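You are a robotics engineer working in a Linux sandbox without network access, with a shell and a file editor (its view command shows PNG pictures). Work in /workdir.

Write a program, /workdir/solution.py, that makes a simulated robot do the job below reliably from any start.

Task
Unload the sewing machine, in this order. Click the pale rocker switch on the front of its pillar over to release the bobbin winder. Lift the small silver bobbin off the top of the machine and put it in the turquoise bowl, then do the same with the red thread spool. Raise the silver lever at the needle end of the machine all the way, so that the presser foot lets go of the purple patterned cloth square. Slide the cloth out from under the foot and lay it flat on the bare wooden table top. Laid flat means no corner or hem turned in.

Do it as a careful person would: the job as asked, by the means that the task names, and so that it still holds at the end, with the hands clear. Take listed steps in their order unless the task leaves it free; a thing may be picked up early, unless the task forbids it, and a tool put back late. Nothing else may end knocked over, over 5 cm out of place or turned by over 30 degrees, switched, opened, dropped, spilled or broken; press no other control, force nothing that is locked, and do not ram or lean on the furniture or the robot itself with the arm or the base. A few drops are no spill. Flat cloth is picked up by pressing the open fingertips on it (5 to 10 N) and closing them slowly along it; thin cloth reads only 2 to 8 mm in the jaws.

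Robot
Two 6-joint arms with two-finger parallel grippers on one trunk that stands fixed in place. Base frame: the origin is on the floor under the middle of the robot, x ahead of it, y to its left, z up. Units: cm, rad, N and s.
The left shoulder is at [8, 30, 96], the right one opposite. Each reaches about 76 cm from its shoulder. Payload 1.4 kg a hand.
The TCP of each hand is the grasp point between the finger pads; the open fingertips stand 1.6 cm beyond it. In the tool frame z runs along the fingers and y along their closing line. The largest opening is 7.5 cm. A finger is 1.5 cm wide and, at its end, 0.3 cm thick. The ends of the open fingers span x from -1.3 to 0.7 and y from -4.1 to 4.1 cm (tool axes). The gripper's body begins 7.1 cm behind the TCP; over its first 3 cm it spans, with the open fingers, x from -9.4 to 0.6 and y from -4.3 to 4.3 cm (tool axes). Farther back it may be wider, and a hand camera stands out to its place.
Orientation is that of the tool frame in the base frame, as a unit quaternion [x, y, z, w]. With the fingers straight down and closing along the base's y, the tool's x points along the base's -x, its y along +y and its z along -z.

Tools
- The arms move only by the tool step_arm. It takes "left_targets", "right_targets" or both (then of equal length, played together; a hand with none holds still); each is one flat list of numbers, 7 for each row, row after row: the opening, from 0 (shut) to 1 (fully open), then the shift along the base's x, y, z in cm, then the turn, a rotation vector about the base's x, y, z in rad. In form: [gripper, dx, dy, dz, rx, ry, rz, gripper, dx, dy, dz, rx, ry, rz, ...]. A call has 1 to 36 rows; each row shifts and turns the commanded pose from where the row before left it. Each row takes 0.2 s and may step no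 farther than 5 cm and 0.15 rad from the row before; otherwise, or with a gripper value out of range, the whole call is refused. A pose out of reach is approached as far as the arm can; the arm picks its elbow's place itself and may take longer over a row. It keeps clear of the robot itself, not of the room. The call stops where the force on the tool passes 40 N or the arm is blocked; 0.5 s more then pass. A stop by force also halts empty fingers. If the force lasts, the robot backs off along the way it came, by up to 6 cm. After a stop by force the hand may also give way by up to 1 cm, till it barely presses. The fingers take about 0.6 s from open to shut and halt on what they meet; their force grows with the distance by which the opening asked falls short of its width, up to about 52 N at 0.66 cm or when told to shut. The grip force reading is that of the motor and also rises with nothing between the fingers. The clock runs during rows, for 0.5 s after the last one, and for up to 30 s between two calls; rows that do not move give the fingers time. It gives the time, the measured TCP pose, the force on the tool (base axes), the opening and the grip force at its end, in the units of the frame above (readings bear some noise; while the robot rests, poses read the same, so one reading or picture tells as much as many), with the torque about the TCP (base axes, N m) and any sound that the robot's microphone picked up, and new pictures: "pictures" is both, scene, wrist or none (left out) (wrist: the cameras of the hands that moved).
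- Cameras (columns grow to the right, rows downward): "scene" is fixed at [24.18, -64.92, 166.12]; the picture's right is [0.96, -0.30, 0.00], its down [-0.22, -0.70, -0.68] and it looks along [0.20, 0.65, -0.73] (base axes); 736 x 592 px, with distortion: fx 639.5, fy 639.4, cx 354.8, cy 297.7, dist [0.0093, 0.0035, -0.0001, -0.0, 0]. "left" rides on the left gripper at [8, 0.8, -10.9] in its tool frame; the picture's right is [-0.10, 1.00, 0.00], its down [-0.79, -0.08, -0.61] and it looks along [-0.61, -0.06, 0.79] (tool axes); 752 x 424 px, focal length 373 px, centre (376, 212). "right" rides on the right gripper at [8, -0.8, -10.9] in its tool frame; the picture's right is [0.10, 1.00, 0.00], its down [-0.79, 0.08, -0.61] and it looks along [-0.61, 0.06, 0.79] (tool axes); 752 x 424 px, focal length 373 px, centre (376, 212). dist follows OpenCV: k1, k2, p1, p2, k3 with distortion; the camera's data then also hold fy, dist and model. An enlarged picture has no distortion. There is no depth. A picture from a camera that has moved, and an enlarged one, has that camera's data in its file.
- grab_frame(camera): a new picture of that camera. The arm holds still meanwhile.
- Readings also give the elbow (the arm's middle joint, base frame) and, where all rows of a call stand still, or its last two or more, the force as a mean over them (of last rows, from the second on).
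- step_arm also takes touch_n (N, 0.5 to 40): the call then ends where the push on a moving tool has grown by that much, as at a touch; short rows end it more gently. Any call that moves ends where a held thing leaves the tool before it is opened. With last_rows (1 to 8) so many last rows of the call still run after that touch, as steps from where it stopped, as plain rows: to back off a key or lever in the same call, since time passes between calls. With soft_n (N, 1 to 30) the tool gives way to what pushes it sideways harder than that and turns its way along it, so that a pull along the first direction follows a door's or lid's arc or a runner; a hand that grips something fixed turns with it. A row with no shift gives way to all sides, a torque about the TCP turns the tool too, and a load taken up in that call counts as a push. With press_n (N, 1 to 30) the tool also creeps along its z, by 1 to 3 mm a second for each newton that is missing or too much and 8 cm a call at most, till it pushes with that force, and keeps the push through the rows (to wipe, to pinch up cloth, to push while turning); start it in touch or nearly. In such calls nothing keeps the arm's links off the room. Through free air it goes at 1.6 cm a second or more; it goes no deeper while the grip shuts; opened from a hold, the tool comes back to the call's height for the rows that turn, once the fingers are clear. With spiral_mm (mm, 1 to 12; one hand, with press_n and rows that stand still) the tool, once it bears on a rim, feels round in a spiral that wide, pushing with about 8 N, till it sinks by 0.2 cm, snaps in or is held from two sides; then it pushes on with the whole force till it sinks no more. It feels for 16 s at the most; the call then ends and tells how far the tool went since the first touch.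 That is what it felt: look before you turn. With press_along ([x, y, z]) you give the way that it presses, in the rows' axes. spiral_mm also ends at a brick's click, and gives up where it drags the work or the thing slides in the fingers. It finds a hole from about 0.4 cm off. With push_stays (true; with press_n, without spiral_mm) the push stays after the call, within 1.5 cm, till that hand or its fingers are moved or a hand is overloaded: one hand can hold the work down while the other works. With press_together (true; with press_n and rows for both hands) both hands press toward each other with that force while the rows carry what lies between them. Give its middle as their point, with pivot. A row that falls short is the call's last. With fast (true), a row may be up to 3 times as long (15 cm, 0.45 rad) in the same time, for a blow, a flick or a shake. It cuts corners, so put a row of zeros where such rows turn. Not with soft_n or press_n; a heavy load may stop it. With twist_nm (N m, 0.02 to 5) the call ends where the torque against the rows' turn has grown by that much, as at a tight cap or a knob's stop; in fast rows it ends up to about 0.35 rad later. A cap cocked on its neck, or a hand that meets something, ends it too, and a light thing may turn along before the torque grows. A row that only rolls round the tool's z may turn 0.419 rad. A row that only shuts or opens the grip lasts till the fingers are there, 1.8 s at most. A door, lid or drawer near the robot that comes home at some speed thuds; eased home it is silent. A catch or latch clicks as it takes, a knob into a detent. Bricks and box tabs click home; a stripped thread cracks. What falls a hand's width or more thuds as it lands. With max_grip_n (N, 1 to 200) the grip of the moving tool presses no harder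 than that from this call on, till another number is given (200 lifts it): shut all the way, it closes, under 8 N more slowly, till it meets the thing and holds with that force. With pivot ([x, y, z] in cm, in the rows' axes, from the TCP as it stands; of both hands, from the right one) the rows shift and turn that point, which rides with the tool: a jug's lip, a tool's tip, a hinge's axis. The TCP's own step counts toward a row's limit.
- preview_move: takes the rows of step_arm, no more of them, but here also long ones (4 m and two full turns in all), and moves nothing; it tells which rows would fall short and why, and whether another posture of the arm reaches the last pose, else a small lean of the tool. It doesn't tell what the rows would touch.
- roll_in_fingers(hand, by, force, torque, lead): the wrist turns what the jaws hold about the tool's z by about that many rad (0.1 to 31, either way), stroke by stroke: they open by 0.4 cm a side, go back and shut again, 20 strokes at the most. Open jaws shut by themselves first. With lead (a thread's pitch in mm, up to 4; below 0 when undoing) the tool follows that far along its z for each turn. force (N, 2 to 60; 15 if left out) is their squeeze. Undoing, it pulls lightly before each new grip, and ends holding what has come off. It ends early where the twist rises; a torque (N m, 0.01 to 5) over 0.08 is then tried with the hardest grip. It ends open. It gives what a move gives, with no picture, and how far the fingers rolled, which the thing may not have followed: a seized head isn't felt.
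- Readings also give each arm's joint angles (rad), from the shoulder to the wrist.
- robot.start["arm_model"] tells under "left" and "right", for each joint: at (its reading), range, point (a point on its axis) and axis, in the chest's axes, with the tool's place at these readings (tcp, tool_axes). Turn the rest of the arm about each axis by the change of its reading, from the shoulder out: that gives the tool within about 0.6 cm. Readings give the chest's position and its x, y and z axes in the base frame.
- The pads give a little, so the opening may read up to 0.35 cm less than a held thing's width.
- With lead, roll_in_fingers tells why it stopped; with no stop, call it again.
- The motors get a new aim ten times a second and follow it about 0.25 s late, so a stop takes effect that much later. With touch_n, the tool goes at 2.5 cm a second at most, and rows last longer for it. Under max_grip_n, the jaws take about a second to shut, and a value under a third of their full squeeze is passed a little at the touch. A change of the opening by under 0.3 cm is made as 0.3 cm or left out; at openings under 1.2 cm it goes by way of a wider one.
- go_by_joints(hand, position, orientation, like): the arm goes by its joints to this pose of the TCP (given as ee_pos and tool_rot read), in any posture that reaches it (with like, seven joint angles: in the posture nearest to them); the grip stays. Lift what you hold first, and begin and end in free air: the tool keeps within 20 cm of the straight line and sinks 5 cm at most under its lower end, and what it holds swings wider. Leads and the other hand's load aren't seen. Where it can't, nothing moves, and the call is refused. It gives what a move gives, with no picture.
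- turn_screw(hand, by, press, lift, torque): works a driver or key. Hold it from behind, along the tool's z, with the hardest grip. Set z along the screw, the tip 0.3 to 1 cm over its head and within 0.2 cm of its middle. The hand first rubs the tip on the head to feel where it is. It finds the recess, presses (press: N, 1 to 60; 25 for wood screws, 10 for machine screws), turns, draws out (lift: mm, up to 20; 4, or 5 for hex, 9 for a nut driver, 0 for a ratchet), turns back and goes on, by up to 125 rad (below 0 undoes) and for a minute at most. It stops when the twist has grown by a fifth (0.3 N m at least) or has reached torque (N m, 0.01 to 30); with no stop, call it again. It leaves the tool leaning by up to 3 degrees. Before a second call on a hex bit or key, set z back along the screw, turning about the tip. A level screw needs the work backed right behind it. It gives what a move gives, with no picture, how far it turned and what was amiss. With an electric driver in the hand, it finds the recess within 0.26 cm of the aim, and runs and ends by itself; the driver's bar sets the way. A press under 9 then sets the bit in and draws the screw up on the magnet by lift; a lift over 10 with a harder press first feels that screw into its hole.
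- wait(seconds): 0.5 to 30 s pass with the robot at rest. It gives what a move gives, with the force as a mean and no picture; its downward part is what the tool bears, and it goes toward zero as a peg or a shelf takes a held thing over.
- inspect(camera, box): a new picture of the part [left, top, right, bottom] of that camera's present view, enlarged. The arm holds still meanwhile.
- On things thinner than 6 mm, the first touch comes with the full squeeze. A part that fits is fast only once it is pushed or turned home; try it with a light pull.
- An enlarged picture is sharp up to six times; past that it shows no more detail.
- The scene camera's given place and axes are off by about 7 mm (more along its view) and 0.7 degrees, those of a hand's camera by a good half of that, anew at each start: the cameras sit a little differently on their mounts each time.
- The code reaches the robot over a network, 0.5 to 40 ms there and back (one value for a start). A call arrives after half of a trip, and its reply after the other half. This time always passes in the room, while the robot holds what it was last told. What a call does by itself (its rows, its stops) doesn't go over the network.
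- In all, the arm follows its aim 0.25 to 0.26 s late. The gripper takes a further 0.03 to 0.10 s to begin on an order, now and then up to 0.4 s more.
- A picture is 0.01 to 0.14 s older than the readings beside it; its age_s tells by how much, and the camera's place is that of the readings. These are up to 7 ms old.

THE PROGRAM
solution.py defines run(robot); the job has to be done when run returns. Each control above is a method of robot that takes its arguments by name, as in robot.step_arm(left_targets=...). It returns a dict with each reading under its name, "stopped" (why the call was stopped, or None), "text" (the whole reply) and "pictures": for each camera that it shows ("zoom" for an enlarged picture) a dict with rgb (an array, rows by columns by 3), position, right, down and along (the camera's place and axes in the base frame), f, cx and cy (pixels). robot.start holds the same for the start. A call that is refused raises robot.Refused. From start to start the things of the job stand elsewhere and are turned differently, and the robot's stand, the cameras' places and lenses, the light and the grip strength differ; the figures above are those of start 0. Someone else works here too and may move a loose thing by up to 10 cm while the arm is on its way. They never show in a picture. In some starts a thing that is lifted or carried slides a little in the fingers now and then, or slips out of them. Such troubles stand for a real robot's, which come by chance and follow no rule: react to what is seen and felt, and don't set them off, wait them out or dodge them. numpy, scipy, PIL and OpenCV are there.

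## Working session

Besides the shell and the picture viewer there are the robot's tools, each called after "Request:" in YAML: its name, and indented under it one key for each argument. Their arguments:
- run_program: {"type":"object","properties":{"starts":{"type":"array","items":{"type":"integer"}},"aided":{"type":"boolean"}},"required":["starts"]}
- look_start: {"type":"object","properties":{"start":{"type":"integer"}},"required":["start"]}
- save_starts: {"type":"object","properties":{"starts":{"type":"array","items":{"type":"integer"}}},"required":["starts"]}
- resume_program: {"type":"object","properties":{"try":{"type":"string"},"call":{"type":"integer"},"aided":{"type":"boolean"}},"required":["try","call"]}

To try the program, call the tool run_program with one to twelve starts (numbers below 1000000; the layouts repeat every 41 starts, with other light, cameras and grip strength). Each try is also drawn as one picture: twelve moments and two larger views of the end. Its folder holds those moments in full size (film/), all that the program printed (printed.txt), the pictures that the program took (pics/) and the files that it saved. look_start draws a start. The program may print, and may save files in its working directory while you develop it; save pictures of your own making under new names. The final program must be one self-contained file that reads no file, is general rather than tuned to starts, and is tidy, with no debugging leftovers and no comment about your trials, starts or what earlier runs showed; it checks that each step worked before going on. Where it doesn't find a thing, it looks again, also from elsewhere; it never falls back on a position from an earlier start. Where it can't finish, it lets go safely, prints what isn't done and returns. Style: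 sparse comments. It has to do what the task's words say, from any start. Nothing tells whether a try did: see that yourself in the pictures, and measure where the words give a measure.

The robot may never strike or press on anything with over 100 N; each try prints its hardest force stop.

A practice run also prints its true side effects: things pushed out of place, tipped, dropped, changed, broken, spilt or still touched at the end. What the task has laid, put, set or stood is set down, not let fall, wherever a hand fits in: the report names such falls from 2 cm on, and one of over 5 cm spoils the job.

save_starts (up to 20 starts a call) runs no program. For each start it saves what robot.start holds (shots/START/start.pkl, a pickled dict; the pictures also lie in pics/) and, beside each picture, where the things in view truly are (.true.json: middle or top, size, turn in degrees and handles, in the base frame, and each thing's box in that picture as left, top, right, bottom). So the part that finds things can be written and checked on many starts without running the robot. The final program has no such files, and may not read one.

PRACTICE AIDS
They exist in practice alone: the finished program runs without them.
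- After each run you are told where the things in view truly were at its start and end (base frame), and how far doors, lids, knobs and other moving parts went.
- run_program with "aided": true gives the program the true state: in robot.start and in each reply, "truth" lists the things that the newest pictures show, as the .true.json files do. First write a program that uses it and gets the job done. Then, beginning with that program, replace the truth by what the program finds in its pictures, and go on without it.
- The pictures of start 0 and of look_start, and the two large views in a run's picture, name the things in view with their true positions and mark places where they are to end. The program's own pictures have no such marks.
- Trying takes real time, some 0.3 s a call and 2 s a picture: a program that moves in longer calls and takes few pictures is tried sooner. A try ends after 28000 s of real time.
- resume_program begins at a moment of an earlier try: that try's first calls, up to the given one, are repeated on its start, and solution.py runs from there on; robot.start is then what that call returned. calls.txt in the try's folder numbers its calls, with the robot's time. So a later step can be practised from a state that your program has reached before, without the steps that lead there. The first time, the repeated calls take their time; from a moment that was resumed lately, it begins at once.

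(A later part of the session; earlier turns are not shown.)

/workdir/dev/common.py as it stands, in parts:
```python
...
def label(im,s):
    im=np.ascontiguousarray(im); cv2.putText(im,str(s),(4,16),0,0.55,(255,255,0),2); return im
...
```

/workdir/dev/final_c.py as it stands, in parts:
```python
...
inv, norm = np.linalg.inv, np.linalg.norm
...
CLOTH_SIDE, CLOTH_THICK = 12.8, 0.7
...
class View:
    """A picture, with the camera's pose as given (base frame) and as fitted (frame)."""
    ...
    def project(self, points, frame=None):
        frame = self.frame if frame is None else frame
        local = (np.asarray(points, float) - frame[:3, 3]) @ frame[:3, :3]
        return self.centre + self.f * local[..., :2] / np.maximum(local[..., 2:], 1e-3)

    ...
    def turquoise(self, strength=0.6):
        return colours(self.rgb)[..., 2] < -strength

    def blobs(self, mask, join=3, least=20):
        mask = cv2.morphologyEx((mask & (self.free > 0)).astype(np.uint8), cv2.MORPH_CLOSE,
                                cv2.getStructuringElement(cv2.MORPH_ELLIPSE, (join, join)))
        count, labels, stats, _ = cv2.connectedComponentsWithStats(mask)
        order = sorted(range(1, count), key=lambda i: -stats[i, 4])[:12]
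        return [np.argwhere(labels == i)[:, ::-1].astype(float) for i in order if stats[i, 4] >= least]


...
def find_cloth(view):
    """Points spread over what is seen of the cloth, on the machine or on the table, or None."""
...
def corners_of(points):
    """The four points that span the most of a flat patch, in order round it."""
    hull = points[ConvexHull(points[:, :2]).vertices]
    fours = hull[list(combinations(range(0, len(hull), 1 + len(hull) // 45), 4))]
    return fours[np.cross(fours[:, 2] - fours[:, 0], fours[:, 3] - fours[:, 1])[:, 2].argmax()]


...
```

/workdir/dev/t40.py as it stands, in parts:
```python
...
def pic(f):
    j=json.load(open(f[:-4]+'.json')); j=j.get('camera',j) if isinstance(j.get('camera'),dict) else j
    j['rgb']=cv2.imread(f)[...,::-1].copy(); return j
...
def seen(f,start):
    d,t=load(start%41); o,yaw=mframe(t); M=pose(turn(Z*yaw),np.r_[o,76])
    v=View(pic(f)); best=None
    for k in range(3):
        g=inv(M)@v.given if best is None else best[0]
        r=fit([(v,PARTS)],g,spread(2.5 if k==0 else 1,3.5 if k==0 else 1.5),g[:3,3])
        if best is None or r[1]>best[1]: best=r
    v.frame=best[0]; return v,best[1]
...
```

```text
truly, at the end (base frame, cm): bobbin winder clutch middle [48.8, -50.0, 95.1], turned to 0.0 degrees (shut 0.0, open 16.0); bobbin middle [33.8, -50.5, 77.4], turned -126.0 degrees; turquoise bowl middle [32.2, -49.5, 78.5], turned -98.0 degrees; red thread spool middle [31.8, -49.3, 78.8], turned -173.0 degrees; presser foot lever middle [54.2, -20.5, 92.0], turned to 0.0 degrees (shut 0.0, open 50.0); unsewn pot holder middle [47.9, -5.8, 76.4], its own corners [[46.5, 3.0, 76.7], [39.2, -7.0, 76.3], [48.9, -14.7, 76.3], [56.4, -4.5, 76.3]], 100% lying open; mending table top [54.0, -3.0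, 76.0], turned -90.0 degrees; stitch length knob middle [48.2, -50.0, 89.0], turned to 0.0 degrees (shut 0.0, open 180.0); sewing machine flywheel middle [53.0, -56.5, 96.5], turned to 0.0 degrees (shut 0.0, open 360.0); blue thread spool middle [35.0, -65.0, 78.2], turned -180.0 degrees; sewing machine crank middle [53.0, -63.0, 91.2], turned to 0.0 degrees (shut 0.0, open 360.0); creased tea towel middle [45.0, 42.7, 77.5], its own corners [[32.0, 60.8, 77.5], [32.0, 27.2, 77.5], [56.2, 25.5, 77.5], [56.3, 59.1, 77.5]], 100% lying open; table ironing board middle [45.0, 43.0, 76.7], turned -90.0 degrees; thread tension knob middle [49.2, -25.5, 94.5], turned to 0.0 degrees (shut 0.0, open 240.0); sewing machine middle [53.0, -39.0, 88.7], turned -90.0 degrees; presser foot middle [53.6, -26.0, 84.9], slid to 0.0 (shut 0.0, open 1.2)
truly, parts that move: bobbin winder clutch turns from 0 (shut) to 16 (open) degrees: 16 at the start, -0 to 16 on the way, 0 at the end; presser foot lever turns from 0 (shut) to 50 (open) degrees: 50 at the start, -0 to 50 on the way, 0 at the end; stitch length knob turns from 0 (shut) to 180 (open) degrees: 0 at the start, 0 to 0 on the way, 0 at the end; thread drawer slides from 0 (shut) to 328 (open) mm: 0 at the start, 0 to 0 on the way, 0 at the end; sewing machine flywheel turns from 0 (shut) to 360 (open) degrees: -0 at the start, -0 to -0 on the way, 0 at the end; iron heat dial turns from 0 (shut) to 270 (open) degrees: 0 at the start, 0 to 0 on the way, 0 at the end; thread tension knob turns from 0 (shut) to 240 (open) degrees: 0 at the start, 0 to 0 on the way, 0 at the end; presser foot slides from 0 (shut) to 12 (open) mm: 12 at the start, -0 to 12 on the way, 0 at the end

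start 880066: the program ran to its end; ended at 190 s after 127 calls; force stops 0; side effects: none; picture: runs/069_start880066/film.png
truly, at the start (base frame, cm): bobbin winder clutch middle [76.9, -22.1, 95.0], turned to 16.0 degrees (shut 0.0, open 16.0); bobbin middle [81.0, -20.2, 101.2], turned -135.0 degrees; turquoise bowl middle [62.4, -30.5, 78.5], turned 69.0 degrees; red thread spool middle [75.7, -14.8, 102.4], turned -135.0 degrees; presser foot lever middle [60.4, 2.1, 90.3], turned to 50.0 degrees (shut 0.0, open 50.0); unsewn pot holder middle [62.3, -3.8, 81.8], its own corners [[52.9, -3.5, 81.9], [61.8, -12.7, 81.8], [71.4, -4.3, 81.8], [62.5, 5.0, 81.8]], 100% lying open; mending table top [47.4, 14.8, 76.0], turned -45.0 degrees; iron heat dial middle [52.0, 28.6, 83.9], turned to 0.0 degrees (shut 0.0, open 270.0); iron middle [50.9, 29.7, 83.6], turned -45.0 degrees; iron cord middle [39.4, 52.8, 80.9]; iron plug middle [41.6, 60.0, 99.0], turned -45.0 degrees; thread tension knob middle [59.9, -4.5, 94.5], turned to 0.0 degrees (shut 0.0, open 240.0); creased tea towel middle [8.7, 40.8, 77.5], its own corners [[-13.3, 44.4, 77.5], [10.4, 20.7, 77.5], [28.8, 36.6, 77.5], [5.0, 60.4, 77.5]], 100% lying open; table ironing board middle [8.5, 41.0, 76.7], turned -45.0 degrees; presser foot middle [63.4, -1.7, 83.7], slid to 1.2 (shut 0.0, open 1.2); stitch length knob middle [76.5, -22.5, 89.0], turned to 0.0 degrees (shut 0.0, open 180.0)
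truly, at the end (base frame, cm): bobbin winder clutch middle [76.9, -22.1, 95.1], turned to 0.0 degrees (shut 0.0, open 16.0); bobbin middle [64.3, -29.8, 77.4], turned -90.0 degrees; turquoise bowl middle [62.5, -30.5, 78.5], turned 69.0 degrees; red thread spool middle [62.1, -31.2, 77.9], turned -128.0 degrees; presser foot lever middle [59.9, 2.6, 92.0], turned to 0.0 degrees (shut 0.0, open 50.0); unsewn pot holder middle [44.8, 8.9, 76.4], its own corners [[37.1, 13.4, 76.7], [40.2, 1.4, 76.3], [52.3, 4.2, 76.3], [49.2, 16.4, 76.3]], 100% lying open; mending table top [47.4, 14.8, 76.0], turned -45.0 degrees; iron plug middle [41.6, 60.0, 99.0], turned -45.0 degrees; iron cord middle [39.4, 52.8, 80.9]; creased tea towel middle [8.7, 40.8, 77.5], its own corners [[-13.3, 44.4, 77.5], [10.4, 20.7, 77.5], [28.8, 36.6, 77.5], [5.0, 60.4, 77.5]], 100% lying open; iron heat dial middle [52.0, 28.6, 83.9], turned to 0.0 degrees (shut 0.0, open 270.0); table ironing board middle [8.5, 41.0, 76.7], turned -45.0 degrees; iron middle [50.9, 29.7, 83.6], turned -45.0 degrees
truly, parts that move: bobbin winder clutch turns from 0 (shut) to 16 (open) degrees: 16 at the start, -0 to 16 on the way, 0 at the end; presser foot lever turns from 0 (shut) to 50 (open) degrees: 50 at the start, -0 to 50 on the way, 0 at the end; iron heat dial turns from 0 (shut) to 270 (open) degrees: 0 at the start, 0 to 0 on the way, 0 at the end; thread tension knob turns from 0 (shut) to 240 (open) degrees: 0 at the start, 0 to 0 on the way, 0 at the end; presser foot slides from 0 (shut) to 12 (open) mm: 12 at the start, -0 to 12 on the way, 0 at the end; stitch length knob turns from 0 (shut) to 180 (open) degrees: 0 at the start, 0 to 0 on the way, 0 at the end; sewing machine flywheel turns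 from 0 (shut) to 360 (open) degrees: -0 at the start, -0 to -0 on the way, -0 at the end; sewing machine crank turns from 0 (shut) to 360 (open) degrees: -0 at the start, -0 to -0 on the way, -0 at the end

start 716188: the program ran to its end; ended at 190 s after 132 calls; force stops 0; side effects: none; picture: runs/069_start716188/film.png
truly, at the start (base frame, cm): bobbin winder clutch middle [69.9, -15.0, 95.0], turned to 16.0 degrees (shut 0.0, open 16.0); bobbin middle [73.9, -13.1, 101.2], turned -135.0 degrees; turquoise bowl middle [60.3, -26.8, 78.5], turned -53.0 degrees; red thread spool middle [68.6, -7.8, 102.4], turned -135.0 degrees; presser foot lever middle [53.4, 9.1, 90.3], turned to 50.0 degrees (shut 0.0, open 50.0); unsewn pot holder middle [55.2, 3.2, 81.8], its own corners [[45.9, 3.6, 81.9], [54.7, -5.6, 81.8], [64.3, 2.8, 81.8], [55.5, 12.0, 81.8]], 100% lying open; mending table top [40.3, 21.9, 76.0], turned -45.0 degrees; iron heat dial middle [44.9, 35.7, 83.9], turned to 0.0 degrees (shut 0.0, open 270.0); iron middle [43.8, 36.8, 83.6], turned -45.0 degrees; presser foot middle [56.3, 5.4, 83.7], slid to 1.2 (shut 0.0, open 1.2); thread tension knob middle [52.8, 2.6, 94.5], turned to 0.0 degrees (shut 0.0, open 240.0); iron cord middle [32.4, 59.9, 80.9]; blue thread spool middle [70.7, -35.4, 78.2], turned -135.0 degrees; stitch length knob middle [69.4, -15.4, 89.0], turned to 0.0 degrees (shut 0.0, open 180.0); sewing machine middle [65.1, -4.2, 88.7], turned -45.0 degrees; iron plug middle [34.5, 67.0, 99.0], turned -45.0 degrees
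truly, at the end (base frame, cm): bobbin winder clutch middle [69.9, -15.0, 95.1], turned to 0.0 degrees (shut 0.0, open 16.0); turquoise bowl middle [60.3, -26.8, 78.5], turned -53.0 degrees; red thread spool middle [59.5, -27.5, 78.7], turned -110.0 degrees; presser foot lever middle [52.8, 9.7, 92.0], turned to 0.0 degrees (shut 0.0, open 50.0); unsewn pot holder middle [37.2, 15.2, 76.4], its own corners [[29.4, 19.1, 76.8], [33.3, 7.4, 76.3], [45.2, 11.4, 76.3], [41.1, 23.0, 76.3]], 100% lying open; mending table top [40.3, 21.9, 76.0], turned -45.0 degrees; iron heat dial middle [44.9, 35.7, 83.9], turned to 0.0 degrees (shut 0.0, open 270.0); iron middle [43.8, 36.8, 83.6], turned -45.0 degrees; iron plug middle [34.5, 67.0, 99.0], turned -45.0 degrees; iron cord middle [32.4, 59.9, 80.9]; creased tea towel middle [1.6, 47.9, 77.5], its own corners [[-20.4, 51.4, 77.5], [3.3, 27.7, 77.5], [21.7, 43.7, 77.5], [-2.0, 67.4, 77.5]], 100% lying open; table ironing board middle [1.4, 48.1, 76.7], turned -45.0 degrees; thread tension knob middle [52.8, 2.6, 94.5], turned to 0.0 degrees (shut 0.0, open 240.0)
truly, parts that move: bobbin winder clutch turns from 0 (shut) to 16 (open) degrees: 16 at the start, -0 to 16 on the way, 0 at the end; presser foot lever turns from 0 (shut) to 50 (open) degrees: 50 at the start, -0 to 50 on the way, 0 at the end; iron heat dial turns from 0 (shut) to 270 (open) degrees: 0 at the start, 0 to 0 on the way, 0 at the end; presser foot slides from 0 (shut) to 12 (open) mm: 12 at the start, 0 to 12 on the way, 0 at the end; thread tension knob turns from 0 (shut) to 240 (open) degrees: 0 at the start, 0 to 0 on the way, 0 at the end; stitch length knob turns from 0 (shut) to 180 (open) degrees: 0 at the start, 0 to 0 on the way, 0 at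 the end; sewing machine flywheel turns from 0 (shut) to 360 (open) degrees: -0 at the start, -0 to -0 on the way, -0 at the end; sewing machine crank turns from 0 (shut) to 360 (open) degrees: -0 at the start, -0 to -0 on the way, -0 at the end

start 43056: the program ran to its end; ended at 179 s after 121 calls; force stops 0; side effects: none; picture: runs/069_start43056/film.png
truly, at the start (base frame, cm): bobbin winder clutch middle [69.9, -7.9, 95.0], turned to 16.0 degrees (shut 0.0, open 16.0); bobbin middle [73.9, -6.0, 101.2], turned -135.0 degrees; turquoise bowl middle [47.4, -9.5, 78.5], turned 124.0 degrees; red thread spool middle [68.6, -0.7, 102.4], turned -135.0 degrees; presser foot lever middle [53.4, 16.2, 90.3], turned to 50.0 degrees (shut 0.0, open 50.0); unsewn pot holder middle [55.2, 10.3, 81.8], its own corners [[45.9, 10.7, 81.9], [54.7, 1.4, 81.8], [64.3, 9.9, 81.8], [55.5, 19.1, 81.8]], 100% lying open; mending table top [40.3, 29.0, 76.0], turned -45.0 degrees; iron heat dial middle [44.9, 42.8, 83.9], turned to 0.0 degrees (shut 0.0, open 270.0); iron middle [43.8, 43.8, 83.6], turned -45.0 degrees; presser foot middle [56.3, 12.5, 83.7], slid to 1.2 (shut 0.0, open 1.2); thread tension knob middle [52.8, 9.7, 94.5], turned to 0.0 degrees (shut 0.0, open 240.0); blue thread spool middle [70.7, -28.3, 78.2], turned -135.0 degrees; stitch length knob middle [69.4, -8.3, 89.0], turned to 0.0 degrees (shut 0.0, open 180.0); iron cord middle [32.4, 66.9, 80.9]; sewing machine middle [65.1, 2.8, 88.7], turned -45.0 degrees; thread drawer middle [69.6, -16.7, 62.8], slid to 0.0 (shut 0.0, open 32.8)
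truly, at the end (base frame, cm): bobbin winder clutch middle [69.9, -7.9, 95.1], turned to 0.0 degrees (shut 0.0, open 16.0); bobbin middle [49.2, -8.3, 77.4], turned -61.0 degrees; turquoise bowl middle [47.6, -9.3, 78.5], turned 126.0 degrees; red thread spool middle [47.4, -9.8, 78.8], turned -106.0 degrees; presser foot lever middle [52.8, 16.8, 92.0], turned to 0.0 degrees (shut 0.0, open 50.0); unsewn pot holder middle [37.5, 23.0, 76.4], its own corners [[30.6, 29.1, 76.7], [31.6, 16.6, 76.3], [44.2, 17.0, 76.3], [43.0, 29.6, 76.3]], 100% lying open; mending table top [40.3, 29.0, 76.0], turned -45.0 degrees; iron heat dial middle [44.9, 42.8, 83.9], turned to 0.0 degrees (shut 0.0, open 270.0); iron middle [43.8, 43.8, 83.6], turned -45.0 degrees; thread tension knob middle [52.8, 9.7, 94.5], turned to 0.0 degrees (shut 0.0, open 240.0); presser foot middle [56.3, 12.5, 84.9], slid to 0.0 (shut 0.0, open 1.2); iron cord middle [32.4, 66.9, 80.9]; creased tea towel middle [1.6, 54.9, 77.5], its own corners [[-20.4, 58.5, 77.5], [3.3, 34.8, 77.5], [21.7, 50.7, 77.5], [-2.0, 74.5, 77.5]], 100% lying open; table ironing board middle [1.4, 55.2, 76.7], turned -45.0 degrees
truly, parts that move: bobbin winder clutch turns from 0 (shut) to 16 (open) degrees: 16 at the start, -0 to 16 on the way, 0 at the end; presser foot lever turns from 0 (shut) to 50 (open) degrees: 50 at the start, -0 to 50 on the way, 0 at the end; iron heat dial turns from 0 (shut) to 270 (open) degrees: 0 at the start, 0 to 0 on the way, 0 at the end; presser foot slides from 0 (shut) to 12 (open) mm: 12 at the start, 0 to 12 on the way, 0 at the end; thread tension knob turns from 0 (shut) to 240 (open) degrees: 0 at the start, 0 to 0 on the way, 0 at the end; stitch length knob turns from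 0 (shut) to 180 (open) degrees: 0 at the start, 0 to 0 on the way, 0 at the end; thread drawer slides from 0 (shut) to 328 (open) mm: 0 at the start, 0 to 0 on the way, 0 at the end; sewing machine flywheel turns from 0 (shut) to 360 (open) degrees: -0 at the start, -0 to -0 on the way, -0 at the end

start 629664: the program ran to its end; ended at 204 s after 138 calls; force stops 0; side effects: none; picture: runs/069_start629664/film.png
truly, at the start (base frame, cm): bobbin winder clutch middle [69.9, -22.1, 95.0], turned to 16.0 degrees (shut 0.0, open 16.0); bobbin middle [73.9, -20.2, 101.2], turned -135.0 degrees; turquoise bowl middle [61.8, -33.9, 78.5], turned 144.0 degrees; red thread spool middle [68.6, -14.8, 102.4], turned -135.0 degrees; presser foot lever middle [53.4, 2.1, 90.3], turned to 50.0 degrees (shut 0.0, open 50.0); unsewn pot holder middle [55.2, -3.8, 81.8], its own corners [[45.9, -3.5, 81.9], [54.7, -12.7, 81.8], [64.3, -4.3, 81.8], [55.5, 5.0, 81.8]], 100% lying open; mending table top [40.3, 14.8, 76.0], turned -45.0 degrees; iron heat dial middle [44.9, 28.6, 83.9], turned to 0.0 degrees (shut 0.0, open 270.0); iron middle [43.8, 29.7, 83.6], turned -45.0 degrees; iron cord middle [32.4, 52.8, 80.9]; thread tension knob middle [52.8, -4.5, 94.5], turned to 0.0 degrees (shut 0.0, open 240.0); stitch length knob middle [69.4, -22.5, 89.0], turned to 0.0 degrees (shut 0.0, open 180.0); iron plug middle [34.5, 60.0, 99.0], turned -45.0 degrees; sewing machine middle [65.1, -11.3, 88.7], turned -45.0 degrees; creased tea towel middle [1.6, 40.8, 77.5], its own corners [[-20.4, 44.4, 77.5], [3.3, 20.7, 77.5], [21.7, 36.6, 77.5], [-2.0, 60.4, 77.5]], 100% lying open; presser foot middle [56.3, -1.7, 83.7], slid to 1.2 (shut 0.0, open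 1.2)
truly, at the end (base frame, cm): bobbin winder clutch middle [69.9, -22.1, 95.1], turned to 0.0 degrees (shut 0.0, open 16.0); turquoise bowl middle [61.9, -34.0, 78.5], turned 144.0 degrees; red thread spool middle [62.3, -34.0, 78.9], turned -95.0 degrees; presser foot lever middle [52.8, 2.6, 92.0], turned to 0.0 degrees (shut 0.0, open 50.0); unsewn pot holder middle [37.4, 9.6, 76.4], its own corners [[29.8, 14.1, 76.5], [32.8, 2.1, 76.3], [45.0, 5.0, 76.3], [41.9, 17.0, 76.3]], 100% lying open; mending table top [40.3, 14.8, 76.0], turned -45.0 degrees; iron heat dial middle [44.9, 28.6, 83.9], turned to 0.0 degrees (shut 0.0, open 270.0); iron cord middle [32.4, 52.8, 80.9]; iron middle [43.8, 29.7, 83.6], turned -45.0 degrees; creased tea towel middle [1.6, 40.8, 77.5], its own corners [[-20.4, 44.4, 77.5], [3.3, 20.7, 77.5], [21.7, 36.6, 77.5], [-2.0, 60.4, 77.5]], 100% lying open; table ironing board middle [1.4, 41.0, 76.7], turned -45.0 degrees
truly, parts that move: bobbin winder clutch turns from 0 (shut) to 16 (open) degrees: 16 at the start, -0 to 16 on the way, 0 at the end; presser foot lever turns from 0 (shut) to 50 (open) degrees: 50 at the start, -0 to 50 on the way, 0 at the end; iron heat dial turns from 0 (shut) to 270 (open) degrees: 0 at the start, 0 to 0 on the way, 0 at the end; thread tension knob turns from 0 (shut) to 240 (open) degrees: 0 at the start, 0 to 0 on the way, 0 at the end; stitch length knob turns from 0 (shut) to 180 (open) degrees: 0 at the start, 0 to 0 on the way, 0 at the end; presser foot slides from 0 (shut) to 12 (open) mm: 12 at the start, -0 to 12 on the way, 0 at the end; sewing machine flywheel turns from 0 (shut) to 360 (open) degrees: -0 at the start, -0 to -0 on the way, 0 at the end; sewing machine crank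 turns from 0 (shut) to 360 (open) degrees: -0 at the start, -0 to -0 on the way, 0 at the end

start 338700: the program ran to its end; ended at 192 s after 131 calls; force stops 0; side effects: none; picture: runs/069_start338700/film.png
truly, at the start (base frame, cm): bobbin winder clutch middle [76.9, -15.0, 95.0], turned to 16.0 degrees (shut 0.0, open 16.0); bobbin middle [81.0, -13.1, 101.2], turned -135.0 degrees; turquoise bowl middle [61.9, -19.6, 78.5], turned 35.0 degrees; red thread spool middle [75.7, -7.8, 102.4], turned -135.0 degrees; presser foot lever middle [60.4, 9.1, 90.3], turned to 50.0 degrees (shut 0.0, open 50.0); unsewn pot holder middle [62.3, 3.2, 81.8], its own corners [[52.9, 3.6, 81.9], [61.8, -5.6, 81.8], [71.4, 2.8, 81.8], [62.5, 12.0, 81.8]], 100% lying open; mending table top [47.4, 21.9, 76.0], turned -45.0 degrees; iron heat dial middle [52.0, 35.7, 83.9], turned to 0.0 degrees (shut 0.0, open 270.0); iron middle [50.9, 36.8, 83.6], turned -45.0 degrees; iron cord middle [39.4, 59.9, 80.9]; presser foot middle [63.4, 5.4, 83.7], slid to 1.2 (shut 0.0, open 1.2); thread tension knob middle [59.9, 2.6, 94.5], turned to 0.0 degrees (shut 0.0, open 240.0); creased tea towel middle [8.7, 47.9, 77.5], its own corners [[-13.3, 51.4, 77.5], [10.4, 27.7, 77.5], [28.8, 43.7, 77.5], [5.0, 67.4, 77.5]], 100% lying open; table ironing board middle [8.5, 48.1, 76.7], turned -45.0 degrees; stitch length knob middle [76.5, -15.4, 89.0], turned to 0.0 degrees (shut 0.0, open 180.0); blue thread spool middle [77.8, -35.4, 78.2], turned -135.0 degrees
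truly, at the end (base frame, cm): bobbin winder clutch middle [76.9, -15.0, 95.1], turned to 0.0 degrees (shut 0.0, open 16.0); bobbin middle [63.8, -18.9, 77.4], turned -77.0 degrees; turquoise bowl middle [61.9, -19.6, 78.5], turned 35.0 degrees; red thread spool middle [62.0, -19.6, 79.0], turned -134.0 degrees; presser foot lever middle [59.9, 9.7, 92.0], turned to 0.0 degrees (shut 0.0, open 50.0); unsewn pot holder middle [44.4, 16.2, 76.4], its own corners [[36.8, 21.0, 76.7], [39.5, 8.9, 76.3], [51.8, 11.2, 76.3], [49.0, 23.5, 76.3]], 100% lying open; mending table top [47.4, 21.9, 76.0], turned -45.0 degrees; iron heat dial middle [52.0, 35.7, 83.9], turned to 0.0 degrees (shut 0.0, open 270.0); iron plug middle [41.6, 67.0, 99.0], turned -45.0 degrees; creased tea towel middle [8.7, 47.9, 77.5], its own corners [[-13.3, 51.4, 77.5], [10.4, 27.7, 77.5], [28.8, 43.7, 77.5], [5.0, 67.4, 77.5]], 100% lying open; table ironing board middle [8.5, 48.1, 76.7], turned -45.0 degrees; iron middle [50.9, 36.8, 83.6], turned -45.0 degrees; iron cord middle [39.4, 59.9, 80.9]
truly, parts that move: bobbin winder clutch turns from 0 (shut) to 16 (open) degrees: 16 at the start, 0 to 16 on the way, 0 at the end; presser foot lever turns from 0 (shut) to 50 (open) degrees: 50 at the start, -0 to 50 on the way, 0 at the end; iron heat dial turns from 0 (shut) to 270 (open) degrees: 0 at the start, 0 to 0 on the way, 0 at the end; presser foot slides from 0 (shut) to 12 (open) mm: 12 at the start, 0 to 12 on the way, 0 at the end; thread tension knob turns from 0 (shut) to 240 (open) degrees: 0 at the start, 0 to 0 on the way, 0 at the end; stitch length knob turns from 0 (shut) to 180 (open) degrees: 0 at the start, 0 to 0 on the way, 0 at the end; sewing machine flywheel turns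 from 0 (shut) to 360 (open) degrees: -0 at the start, -0 to -0 on the way, -0 at the end; sewing machine crank turns from 0 (shut) to 360 (open) degrees: -0 at the start, -0 to -0 on the way, -0 at the end

start 875979: the program ran to its end; ended at 199 s after 135 calls; force stops 0; side effects: none; picture: runs/069_start875979/film.png
truly, at the start (base frame, cm): bobbin winder clutch middle [69.9, -15.0, 95.0], turned to 16.0 degrees (shut 0.0, open 16.0); bobbin middle [73.9, -13.1, 101.2], turned -135.0 degrees; turquoise bowl middle [61.0, -27.9, 78.5], turned 105.0 degrees; red thread spool middle [68.6, -7.8, 102.4], turned -135.0 degrees; presser foot lever middle [53.4, 9.1, 90.3], turned to 50.0 degrees (shut 0.0, open 50.0); unsewn pot holder middle [55.2, 3.2, 81.8], its own corners [[45.9, 3.6, 81.9], [54.7, -5.6, 81.8], [64.3, 2.8, 81.8], [55.5, 12.0, 81.8]], 100% lying open; mending table top [40.3, 21.9, 76.0], turned -45.0 degrees; iron heat dial middle [44.9, 35.7, 83.9], turned to 0.0 degrees (shut 0.0, open 270.0); iron middle [43.8, 36.8, 83.6], turned -45.0 degrees; presser foot middle [56.3, 5.4, 83.7], slid to 1.2 (shut 0.0, open 1.2); thread tension knob middle [52.8, 2.6, 94.5], turned to 0.0 degrees (shut 0.0, open 240.0); iron cord middle [32.4, 59.9, 80.9]; blue thread spool middle [70.7, -35.4, 78.2], turned -135.0 degrees; stitch length knob middle [69.4, -15.4, 89.0], turned to 0.0 degrees (shut 0.0, open 180.0); sewing machine middle [65.1, -4.2, 88.7], turned -45.0 degrees; thread drawer middle [69.6, -23.8, 62.8], slid to 0.0 (shut 0.0, open 32.8)
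truly, at the end (base frame, cm): bobbin winder clutch middle [69.9, -15.0, 95.1], turned to 0.0 degrees (shut 0.0, open 16.0); bobbin middle [63.2, -27.4, 77.4], turned -90.0 degrees; turquoise bowl middle [61.3, -27.8, 78.5], turned 106.0 degrees; red thread spool middle [61.2, -29.0, 78.3], turned -118.0 degrees; presser foot lever middle [52.8, 9.7, 92.0], turned to 0.0 degrees (shut 0.0, open 50.0); unsewn pot holder middle [37.8, 16.9, 76.4], its own corners [[29.7, 21.3, 76.6], [33.4, 9.3, 76.3], [45.5, 12.3, 76.3], [41.9, 24.5, 76.3]], 100% lying open; mending table top [40.3, 21.9, 76.0], turned -45.0 degrees; iron heat dial middle [44.9, 35.7, 83.9], turned to 0.0 degrees (shut 0.0, open 270.0); iron middle [43.8, 36.8, 83.6], turned -45.0 degrees; iron cord middle [32.4, 59.9, 80.9]; creased tea towel middle [1.6, 47.9, 77.5], its own corners [[-20.4, 51.4, 77.5], [3.3, 27.7, 77.5], [21.7, 43.7, 77.5], [-2.0, 67.4, 77.5]], 100% lying open; table ironing board middle [1.4, 48.1, 76.7], turned -45.0 degrees; thread tension knob middle [52.8, 2.6, 94.5], turned to 0.0 degrees (shut 0.0, open 240.0)
truly, parts that move: bobbin winder clutch turns from 0 (shut) to 16 (open) degrees: 16 at the start, -0 to 16 on the way, 0 at the end; presser foot lever turns from 0 (shut) to 50 (open) degrees: 50 at the start, -0 to 50 on the way, 0 at the end; iron heat dial turns from 0 (shut) to 270 (open) degrees: 0 at the start, 0 to 0 on the way, 0 at the end; presser foot slides from 0 (shut) to 12 (open) mm: 12 at the start, -0 to 12 on the way, 0 at the end; thread tension knob turns from 0 (shut) to 240 (open) degrees: 0 at the start, 0 to 0 on the way, 0 at the end; stitch length knob turns from 0 (shut) to 180 (open) degrees: 0 at the start, 0 to 0 on the way, 0 at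 the end; thread drawer slides from 0 (shut) to 328 (open) mm: 0 at the start, 0 to 0 on the way, 0 at the end; sewing machine flywheel turns from 0 (shut) to 360 (open) degrees: -0 at the start, -0 to -0 on the way, 0 at the end

start 73780: the program ran to its end; ended at 189 s after 124 calls; force stops 0; side effects: none; picture: runs/069_start73780/film.png
truly, at the start (base frame, cm): bobbin winder clutch middle [62.8, -15.0, 95.0], turned to 16.0 degrees (shut 0.0, open 16.0); bobbin middle [66.8, -13.1, 101.2], turned -135.0 degrees; turquoise bowl middle [47.7, -21.1, 78.5], turned 29.0 degrees; red thread spool middle [61.5, -7.8, 102.4], turned -135.0 degrees; presser foot lever middle [46.3, 9.1, 90.3], turned to 50.0 degrees (shut 0.0, open 50.0); unsewn pot holder middle [48.2, 3.2, 81.8], its own corners [[38.8, 3.6, 81.9], [47.7, -5.6, 81.8], [57.2, 2.8, 81.8], [48.4, 12.0, 81.8]], 100% lying open; mending table top [33.2, 21.9, 76.0], turned -45.0 degrees; iron heat dial middle [37.8, 35.7, 83.9], turned to 0.0 degrees (shut 0.0, open 270.0); iron middle [36.8, 36.8, 83.6], turned -45.0 degrees; blue thread spool middle [63.6, -35.4, 78.2], turned -135.0 degrees; stitch length knob middle [62.4, -15.4, 89.0], turned to 0.0 degrees (shut 0.0, open 180.0); presser foot middle [49.2, 5.4, 83.7], slid to 1.2 (shut 0.0, open 1.2); iron cord middle [25.3, 59.9, 80.9]; thread tension knob middle [45.7, 2.6, 94.5], turned to 0.0 degrees (shut 0.0, open 240.0); sewing machine middle [58.0, -4.2, 88.7], turned -45.0 degrees; sewing machine flywheel middle [70.4, -16.6, 96.5], turned to -0.0 degrees (shut 0.0, open 360.0)
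truly, at the end (base frame, cm): bobbin winder clutch middle [62.8, -15.0, 95.1], turned to 0.0 degrees (shut 0.0, open 16.0); bobbin middle [49.8, -20.1, 77.4], turned -78.0 degrees; turquoise bowl middle [48.1, -21.0, 78.5], turned 30.0 degrees; red thread spool middle [48.5, -22.3, 78.4], turned -100.0 degrees; presser foot lever middle [45.8, 9.7, 92.0], turned to 0.0 degrees (shut 0.0, open 50.0); unsewn pot holder middle [31.1, 15.9, 76.4], its own corners [[23.4, 20.5, 76.6], [26.4, 8.5, 76.3], [38.6, 11.1, 76.3], [35.6, 23.3, 76.3]], 100% lying open; mending table top [33.2, 21.9, 76.0], turned -45.0 degrees; iron heat dial middle [37.8, 35.7, 83.9], turned to 0.0 degrees (shut 0.0, open 270.0); iron middle [36.8, 36.8, 83.6], turned -45.0 degrees; iron plug middle [27.4, 67.0, 99.0], turned -45.0 degrees; iron cord middle [25.3, 59.9, 80.9]; presser foot middle [49.2, 5.4, 84.9], slid to 0.0 (shut 0.0, open 1.2)
truly, parts that move: bobbin winder clutch turns from 0 (shut) to 16 (open) degrees: 16 at the start, -0 to 16 on the way, 0 at the end; presser foot lever turns from 0 (shut) to 50 (open) degrees: 50 at the start, -0 to 50 on the way, 0 at the end; iron heat dial turns from 0 (shut) to 270 (open) degrees: 0 at the start, 0 to 0 on the way, 0 at the end; stitch length knob turns from 0 (shut) to 180 (open) degrees: 0 at the start, 0 to 0 on the way, 0 at the end; presser foot slides from 0 (shut) to 12 (open) mm: 12 at the start, 0 to 12 on the way, 0 at the end; thread tension knob turns from 0 (shut) to 240 (open) degrees: 0 at the start, 0 to 0 on the way, 0 at the end; sewing machine flywheel turns from 0 (shut) to 360 (open) degrees: -0 at the start, -0 to -0 on the way, 0 at the end; thread drawer slides from 0 (shut) to 328 (open) mm: 0 at the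 start, 0 to 0 on the way, 0 at the end

start 214834: the program ran to its end; ended at 197 s after 137 calls; force stops 0; side effects: none; picture: runs/069_start214834/film.png
truly, at the start (base frame, cm): bobbin winder clutch middle [69.9, -15.0, 95.0], turned to 16.0 degrees (shut 0.0, open 16.0); bobbin middle [73.9, -13.1, 101.2], turned -135.0 degrees; turquoise bowl middle [49.9, -19.6, 78.5], turned -127.0 degrees; red thread spool middle [68.6, -7.8, 102.4], turned -135.0 degrees; presser foot lever middle [53.4, 9.1, 90.3], turned to 50.0 degrees (shut 0.0, open 50.0); unsewn pot holder middle [55.2, 3.2, 81.8], its own corners [[45.9, 3.6, 81.9], [54.7, -5.6, 81.8], [64.3, 2.8, 81.8], [55.5, 12.0, 81.8]], 100% lying open; mending table top [40.3, 21.9, 76.0], turned -45.0 degrees; iron heat dial middle [44.9, 35.7, 83.9], turned to 0.0 degrees (shut 0.0, open 270.0); iron middle [43.8, 36.8, 83.6], turned -45.0 degrees; presser foot middle [56.3, 5.4, 83.7], slid to 1.2 (shut 0.0, open 1.2); thread tension knob middle [52.8, 2.6, 94.5], turned to 0.0 degrees (shut 0.0, open 240.0); iron cord middle [32.4, 59.9, 80.9]; blue thread spool middle [70.7, -35.4, 78.2], turned -135.0 degrees; sewing machine middle [65.1, -4.2, 88.7], turned -45.0 degrees; thread drawer middle [69.6, -23.8, 62.8], slid to 0.0 (shut 0.0, open 32.8); sewing machine flywheel middle [77.4, -16.6, 96.5], turned to -0.0 degrees (shut 0.0, open 360.0)
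truly, at the end (base frame, cm): bobbin winder clutch middle [69.9, -15.0, 95.1], turned to 0.0 degrees (shut 0.0, open 16.0); bobbin middle [52.0, -19.3, 77.4], turned -76.0 degrees; turquoise bowl middle [50.1, -19.7, 78.5], turned -130.0 degrees; red thread spool middle [49.8, -19.9, 78.9], turned -133.0 degrees; presser foot lever middle [52.8, 9.7, 92.0], turned to 0.0 degrees (shut 0.0, open 50.0); unsewn pot holder middle [37.4, 16.2, 76.4], its own corners [[29.8, 20.9, 76.5], [32.5, 8.8, 76.3], [44.8, 11.2, 76.3], [42.0, 23.5, 76.3]], 100% lying open; mending table top [40.3, 21.9, 76.0], turned -45.0 degrees; iron heat dial middle [44.9, 35.7, 83.9], turned to 0.0 degrees (shut 0.0, open 270.0); iron middle [43.8, 36.8, 83.6], turned -45.0 degrees; iron cord middle [32.4, 59.9, 80.9]; creased tea towel middle [1.6, 47.9, 77.5], its own corners [[-20.4, 51.4, 77.5], [3.3, 27.7, 77.5], [21.7, 43.7, 77.5], [-2.0, 67.4, 77.5]], 100% lying open; table ironing board middle [1.4, 48.1, 76.7], turned -45.0 degrees; thread tension knob middle [52.8, 2.6, 94.5], turned to 0.0 degrees (shut 0.0, open 240.0)
truly, parts that move: bobbin winder clutch turns from 0 (shut) to 16 (open) degrees: 16 at the start, -0 to 16 on the way, 0 at the end; presser foot lever turns from 0 (shut) to 50 (open) degrees: 50 at the start, -0 to 50 on the way, 0 at the end; iron heat dial turns from 0 (shut) to 270 (open) degrees: 0 at the start, 0 to 0 on the way, 0 at the end; presser foot slides from 0 (shut) to 12 (open) mm: 12 at the start, 0 to 12 on the way, 0 at the end; thread tension knob turns from 0 (shut) to 240 (open) degrees: 0 at the start, 0 to 0 on the way, 0 at the end; thread drawer slides from 0 (shut) to 328 (open) mm: 0 at the start, 0 to 0 on the way, 0 at the end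; sewing machine flywheel turns from 0 (shut) to 360 (open) degrees: -0 at the start, -0 to -0 on the way, -0 at the end; stitch length knob turns from 0 (shut) to 180 (open) degrees: 0 at the start, 0 to 0 on the way, 0 at the end
```

```bash
cd /workdir && wc -c runs/069_*/printed.txt | tail -13; cat dev/ends.py | head -30; cd dev; cat > t50.py <<'E'
from t40 import *
rows=[]
for run in sys.argv[1:]:
    fs=sorted(glob.glob(f'/workdir/runs/{run}/pics/*_right.png')); got=[]
    for f in fs:
        v=View(pic(f)); b=v.blobs(v.turquoise(),9,3000)
        if b:
            lo,hi=b[0].min(0),b[0].max(0); c=((lo+hi)/2).astype(int); r=int(max(hi-lo)/2*1.05)
            im=cv2.copyMakeBorder(gam(v.raw,0.75),300,300,300,300,0)[c[1]+300-r:c[1]+300+r,c[0]+300-r:c[0]+300+r]
            got.append(label(cv2.resize(im,(240,240),interpolation=cv2.INTER_CUBIC)[::-1,::-1],run[9:]+' '+f[-13:-10]))
    got=got[-6:]; rows.append(np.concatenate(got+[np.zeros_like(got[0])]*(6-len(got)),1))
cv2.imwrite('/workdir/view/a.png',np.concatenate(rows)[...,::-1])
E
python3 t50.py 069_start716188 069_start629664 069_start840959 064_start1238
```

```text
0 runs/069_start214834/printed.txt
0 runs/069_start338700/printed.txt
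0 runs/069_start347274/printed.txt
0 runs/069_start43056/printed.txt
0 runs/069_start485791/printed.txt
0 runs/069_start629664/printed.txt
0 runs/069_start716188/printed.txt
0 runs/069_start73780/printed.txt
0 runs/069_start840959/printed.txt
0 runs/069_start875979/printed.txt
0 runs/069_start880066/printed.txt
0 runs/069_start931714/printed.txt
0 total
import cv2,numpy as np,re,glob,sys,pickle
from lib import *
ims=[]
for d in sorted(glob.glob(f'/workdir/runs/{sys.argv[1]}_start*')):
    fs=[f for f in sorted(glob.glob(d+'/v*.pkl')) if pickle.load(open(f,'rb'))['name']=='cloth']
    v=rv(d.split('/')[-1],int(fs[-1][-7:-4])); c=find_cloth(v); cx,cy=v.project(c.mean(0)).astype(int)
    p=cv2.copyMakeBorder(gam(v.raw,0.75),110,110,110,110,0)[cy:cy+220,cx:cx+220][::-1,::-1,::-1]
    p=cv2.resize(p,(300,300),interpolation=cv2.INTER_CUBIC); cv2.putText(p,d.split('start')[1],(4,20),0,0.7,(0,255,255),2); ims.append(p)
while len(ims)%5: ims.append(ims[0]*0)
cv2.imwrite('/workdir/view/a.png',np.concatenate([np.concatenate(ims[k:k+5],1) for k in range(0,len(ims),5)]))
```

View /workdir/view/a.png

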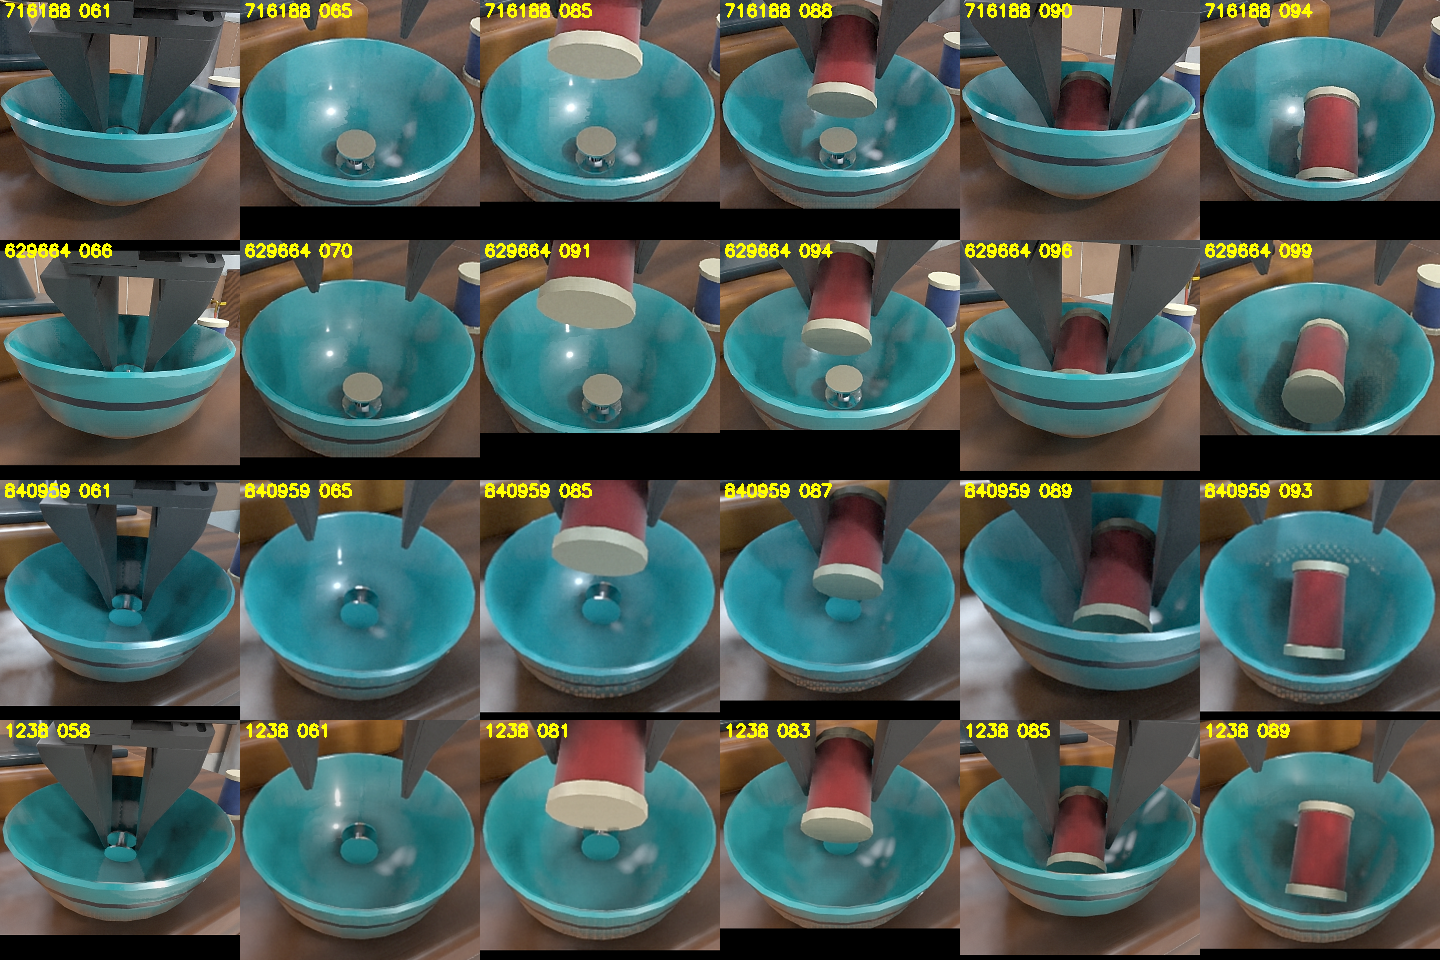

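```bash
cd /workdir && grep -n "grab_frame" runs/069_start629664/calls.txt | sed -n '22,34p'; ls runs/069_start629664/pics/*right.png | wc -l; ls runs/069_start629664/pics/*right.png | grep -n 099; grep "grab_frame" runs/069_start629664/calls.txt | awk '{printf "%s ", $1}'; cat > solution.py <<'E'
import numpy as np
def run(robot):
    for turn in (0.13, -0.13, -0.13):
        r = robot.step_arm(right_targets=[0.6, 0, 0, 0.2, 0, 0, turn] * 7 + [0.6, 0, 0, 0, 0, 0, 0], pivot=list(np.array([61.9, -34, 80]) - (r if turn < 0 else robot.start)['right_ee_pos']))
        r2 = robot.grab_frame(camera='right')
        t = r2['truth']
        print([(x['name'], x['centre']) for x in (t if isinstance(t, list) else t['things']) if x['name'] in ('bobbin', 'turquoise bowl', 'red thread spool')])
E
```

```text
63:63 81.4 s grab_frame
66:66 84.0 s grab_frame
69:69 86.5 s grab_frame
75:75 97.8 s grab_frame
77:77 99.8 s grab_frame
79:79 101.5 s grab_frame
82:82 104.9 s grab_frame
85:85 110.4 s grab_frame
90:90 115.6 s grab_frame
94:94 119.4 s grab_frame
105:105 138.3 s grab_frame
108:108 147.4 s grab_frame
110:110 149.0 s grab_frame
32
28:runs/069_start629664/pics/099_right.png
4 6 7 10 12 13 15 17 19 21 25 31 35 39 42 45 51 53 55 58 60 63 66 69 75 77 79 82 85 90 94 105 108 110 113 115 117 119 122 137 
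```

Request:
resume_program:
  try: "069_start629664"
  call: 82
  aided: true

```text
start 629664: the program ran to its end; ended at 111 s after 6 calls; force stops 0; side effects: none; picture: runs/070_start629664/film.png
truly, at the start (base frame, cm): bobbin winder clutch middle [69.9, -22.1, 95.0], turned to 16.0 degrees (shut 0.0, open 16.0); bobbin middle [73.9, -20.2, 101.2], turned -135.0 degrees; turquoise bowl middle [61.8, -33.9, 78.5], turned 144.0 degrees; red thread spool middle [68.6, -14.8, 102.4], turned -135.0 degrees; presser foot lever middle [53.4, 2.1, 90.3], turned to 50.0 degrees (shut 0.0, open 50.0); unsewn pot holder middle [55.2, -3.8, 81.8], its own corners [[45.9, -3.5, 81.9], [54.7, -12.7, 81.8], [64.3, -4.3, 81.8], [55.5, 5.0, 81.8]], 100% lying open; mending table top [40.3, 14.8, 76.0], turned -45.0 degrees; iron heat dial middle [44.9, 28.6, 83.9], turned to 0.0 degrees (shut 0.0, open 270.0); iron middle [43.8, 29.7, 83.6], turned -45.0 degrees; iron cord middle [32.4, 52.8, 80.9]; thread tension knob middle [52.8, -4.5, 94.5], turned to 0.0 degrees (shut 0.0, open 240.0); stitch length knob middle [69.4, -22.5, 89.0], turned to 0.0 degrees (shut 0.0, open 180.0); iron plug middle [34.5, 60.0, 99.0], turned -45.0 degrees; sewing machine middle [65.1, -11.3, 88.7], turned -45.0 degrees; creased tea towel middle [1.6, 40.8, 77.5], its own corners [[-20.4, 44.4, 77.5], [3.3, 20.7, 77.5], [21.7, 36.6, 77.5], [-2.0, 60.4, 77.5]], 100% lying open; presser foot middle [56.3, -1.7, 83.7], slid to 1.2 (shut 0.0, open 1.2)
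truly, at the end (base frame, cm): bobbin winder clutch middle [69.9, -22.1, 95.1], turned to 0.0 degrees (shut 0.0, open 16.0); turquoise bowl middle [61.9, -34.0, 78.5], turned 144.0 degrees; red thread spool middle [62.3, -34.0, 78.9], turned -95.0 degrees; presser foot lever middle [53.4, 2.1, 90.3], turned to 50.0 degrees (shut 0.0, open 50.0); unsewn pot holder middle [55.2, -3.8, 81.8], its own corners [[45.9, -3.5, 81.9], [54.8, -12.7, 81.8], [64.3, -4.3, 81.8], [55.5, 5.0, 81.8]], 100% lying open; mending table top [40.3, 14.8, 76.0], turned -45.0 degrees; stitch length knob middle [69.4, -22.5, 89.0], turned to 0.0 degrees (shut 0.0, open 180.0); sewing machine flywheel middle [77.4, -23.7, 96.5], turned to 0.0 degrees (shut 0.0, open 360.0); blue thread spool middle [70.7, -42.4, 78.2], turned -135.0 degrees; sewing machine crank middle [82.0, -28.3, 91.2], turned to 0.0 degrees (shut 0.0, open 360.0); sewing machine middle [65.1, -11.3, 88.7], turned -45.0 degrees; iron heat dial middle [44.9, 28.6, 83.9], turned to 0.0 degrees (shut 0.0, open 270.0); thread tension knob middle [52.8, -4.5, 94.5], turned to 0.0 degrees (shut 0.0, open 240.0); thread drawer middle [69.6, -30.8, 62.8], slid to 0.0 (shut 0.0, open 32.8); iron cord middle [32.4, 52.8, 80.9]; presser foot middle [56.3, -1.7, 83.7], slid to 1.2 (shut 0.0, open 1.2)
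truly, parts that move: bobbin winder clutch turns from 0 (shut) to 16 (open) degrees: 16 at the start, -0 to 16 on the way, 0 at the end; presser foot lever turns from 0 (shut) to 50 (open) degrees: 50 at the start, 50 to 50 on the way, 50 at the end; iron heat dial turns from 0 (shut) to 270 (open) degrees: 0 at the start, 0 to 0 on the way, 0 at the end; thread tension knob turns from 0 (shut) to 240 (open) degrees: 0 at the start, 0 to 0 on the way, 0 at the end; stitch length knob turns from 0 (shut) to 180 (open) degrees: 0 at the start, 0 to 0 on the way, 0 at the end; presser foot slides from 0 (shut) to 12 (open) mm: 12 at the start, 12 to 12 on the way, 12 at the end; sewing machine flywheel turns from 0 (shut) to 360 (open) degrees: -0 at the start, -0 to -0 on the way, 0 at the end; sewing machine crank turns from 0 (shut) to 360 (open) degrees: -0 at the start, -0 to -0 on the way, 0 at the end
[('bobbin', [62.2, -34.3, 77.0]), ('turquoise bowl', [61.9, -34.0, 78.5]), ('red thread spool', [62.3, -34.0, 78.9])]
[('bobbin', [62.2, -34.3, 77.0]), ('turquoise bowl', [61.9, -34.0, 78.5]), ('red thread spool', [62.3, -34.0, 78.9])]
[('bobbin', [62.2, -34.3, 77.0]), ('turquoise bowl', [61.9, -34.0, 78.5]), ('red thread spool', [62.3, -34.0, 78.9])]
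```

```bash
cd /workdir && cp dev/final_c.py solution.py && md5sum solution.py && cd dev && python3 - <<'E'
from t40 import *
rows=[]
fs=sorted(glob.glob('/workdir/runs/070_start629664/pics/*_right.png'))[-3:]
top=[cv2.resize(gam(pic(f)['rgb'],0.75)[::-1,::-1][170:424,226:526],(500,423),interpolation=cv2.INTER_CUBIC) for f in fs]
ims=[]
for d in sorted(glob.glob('/workdir/runs/069_start*')):
    s=int(d.split('start')[1]); f=sorted(glob.glob(d+'/pics/*_left.png'))[-1]
    v,q=seen(f,s); c=find_cloth(v); k=corners_of(c); A=ConvexHull(k[:,:2]).volume; m=c.mean(0)
    print(s,len(glob.glob(d+'/pics/*_left.png')),'q%.2f'%q,'quad %.3f bulge %.3f short %.1f'%(A/CLOTH_SIDE**2,ConvexHull(c[:,:2]).volume/A,norm(k-np.roll(k,1,0),axis=1).min()), 'to plinth %.1f'%(-21-c[:,0].max()))
    g=np.stack(np.meshgrid(np.linspace(-12,12,250),np.linspace(12,-12,250),[0.7]),-1).reshape(250,250,3)+m*[1,1,0]
    ims.append(label(cv2.remap(gam(v.raw,0.75),v.project(g).astype(np.float32),None,cv2.INTER_CUBIC),str(s)))
cv2.imwrite('/workdir/view/a.png',np.concatenate([np.concatenate(top,1),np.concatenate(ims[:6],1),np.concatenate(ims[6:],1)])[...,::-1])
E
```

```text
7209d663781f559734f3fee5b401571b  solution.py
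214834 9 q0.62 quad 0.915 bulge 1.105 short 11.9 to plinth 4.5
338700 9 q0.61 quad 0.903 bulge 1.102 short 11.9 to plinth 4.7
347274 9 q0.57 quad 0.918 bulge 1.107 short 12.2 to plinth 3.4
43056 9 q0.61 quad 0.929 bulge 1.092 short 12.1 to plinth 4.0
485791 9 q0.63 quad 0.904 bulge 1.110 short 11.8 to plinth 2.9
629664 9 q0.62 quad 0.903 bulge 1.113 short 11.8 to plinth 5.0
716188 9 q0.64 quad 0.898 bulge 1.125 short 11.8 to plinth 4.3
73780 9 q0.64 quad 0.927 bulge 1.092 short 12.2 to plinth 3.7
840959 9 q0.79 quad 0.915 bulge 1.099 short 12.1 to plinth 3.5
875979 9 q0.59 quad 0.933 bulge 1.084 short 12.1 to plinth 4.8
880066 9 q0.60 quad 0.903 bulge 1.105 short 11.8 to plinth 4.3
931714 9 q0.63 quad 0.900 bulge 1.100 short 12.0 to plinth 3.6
```

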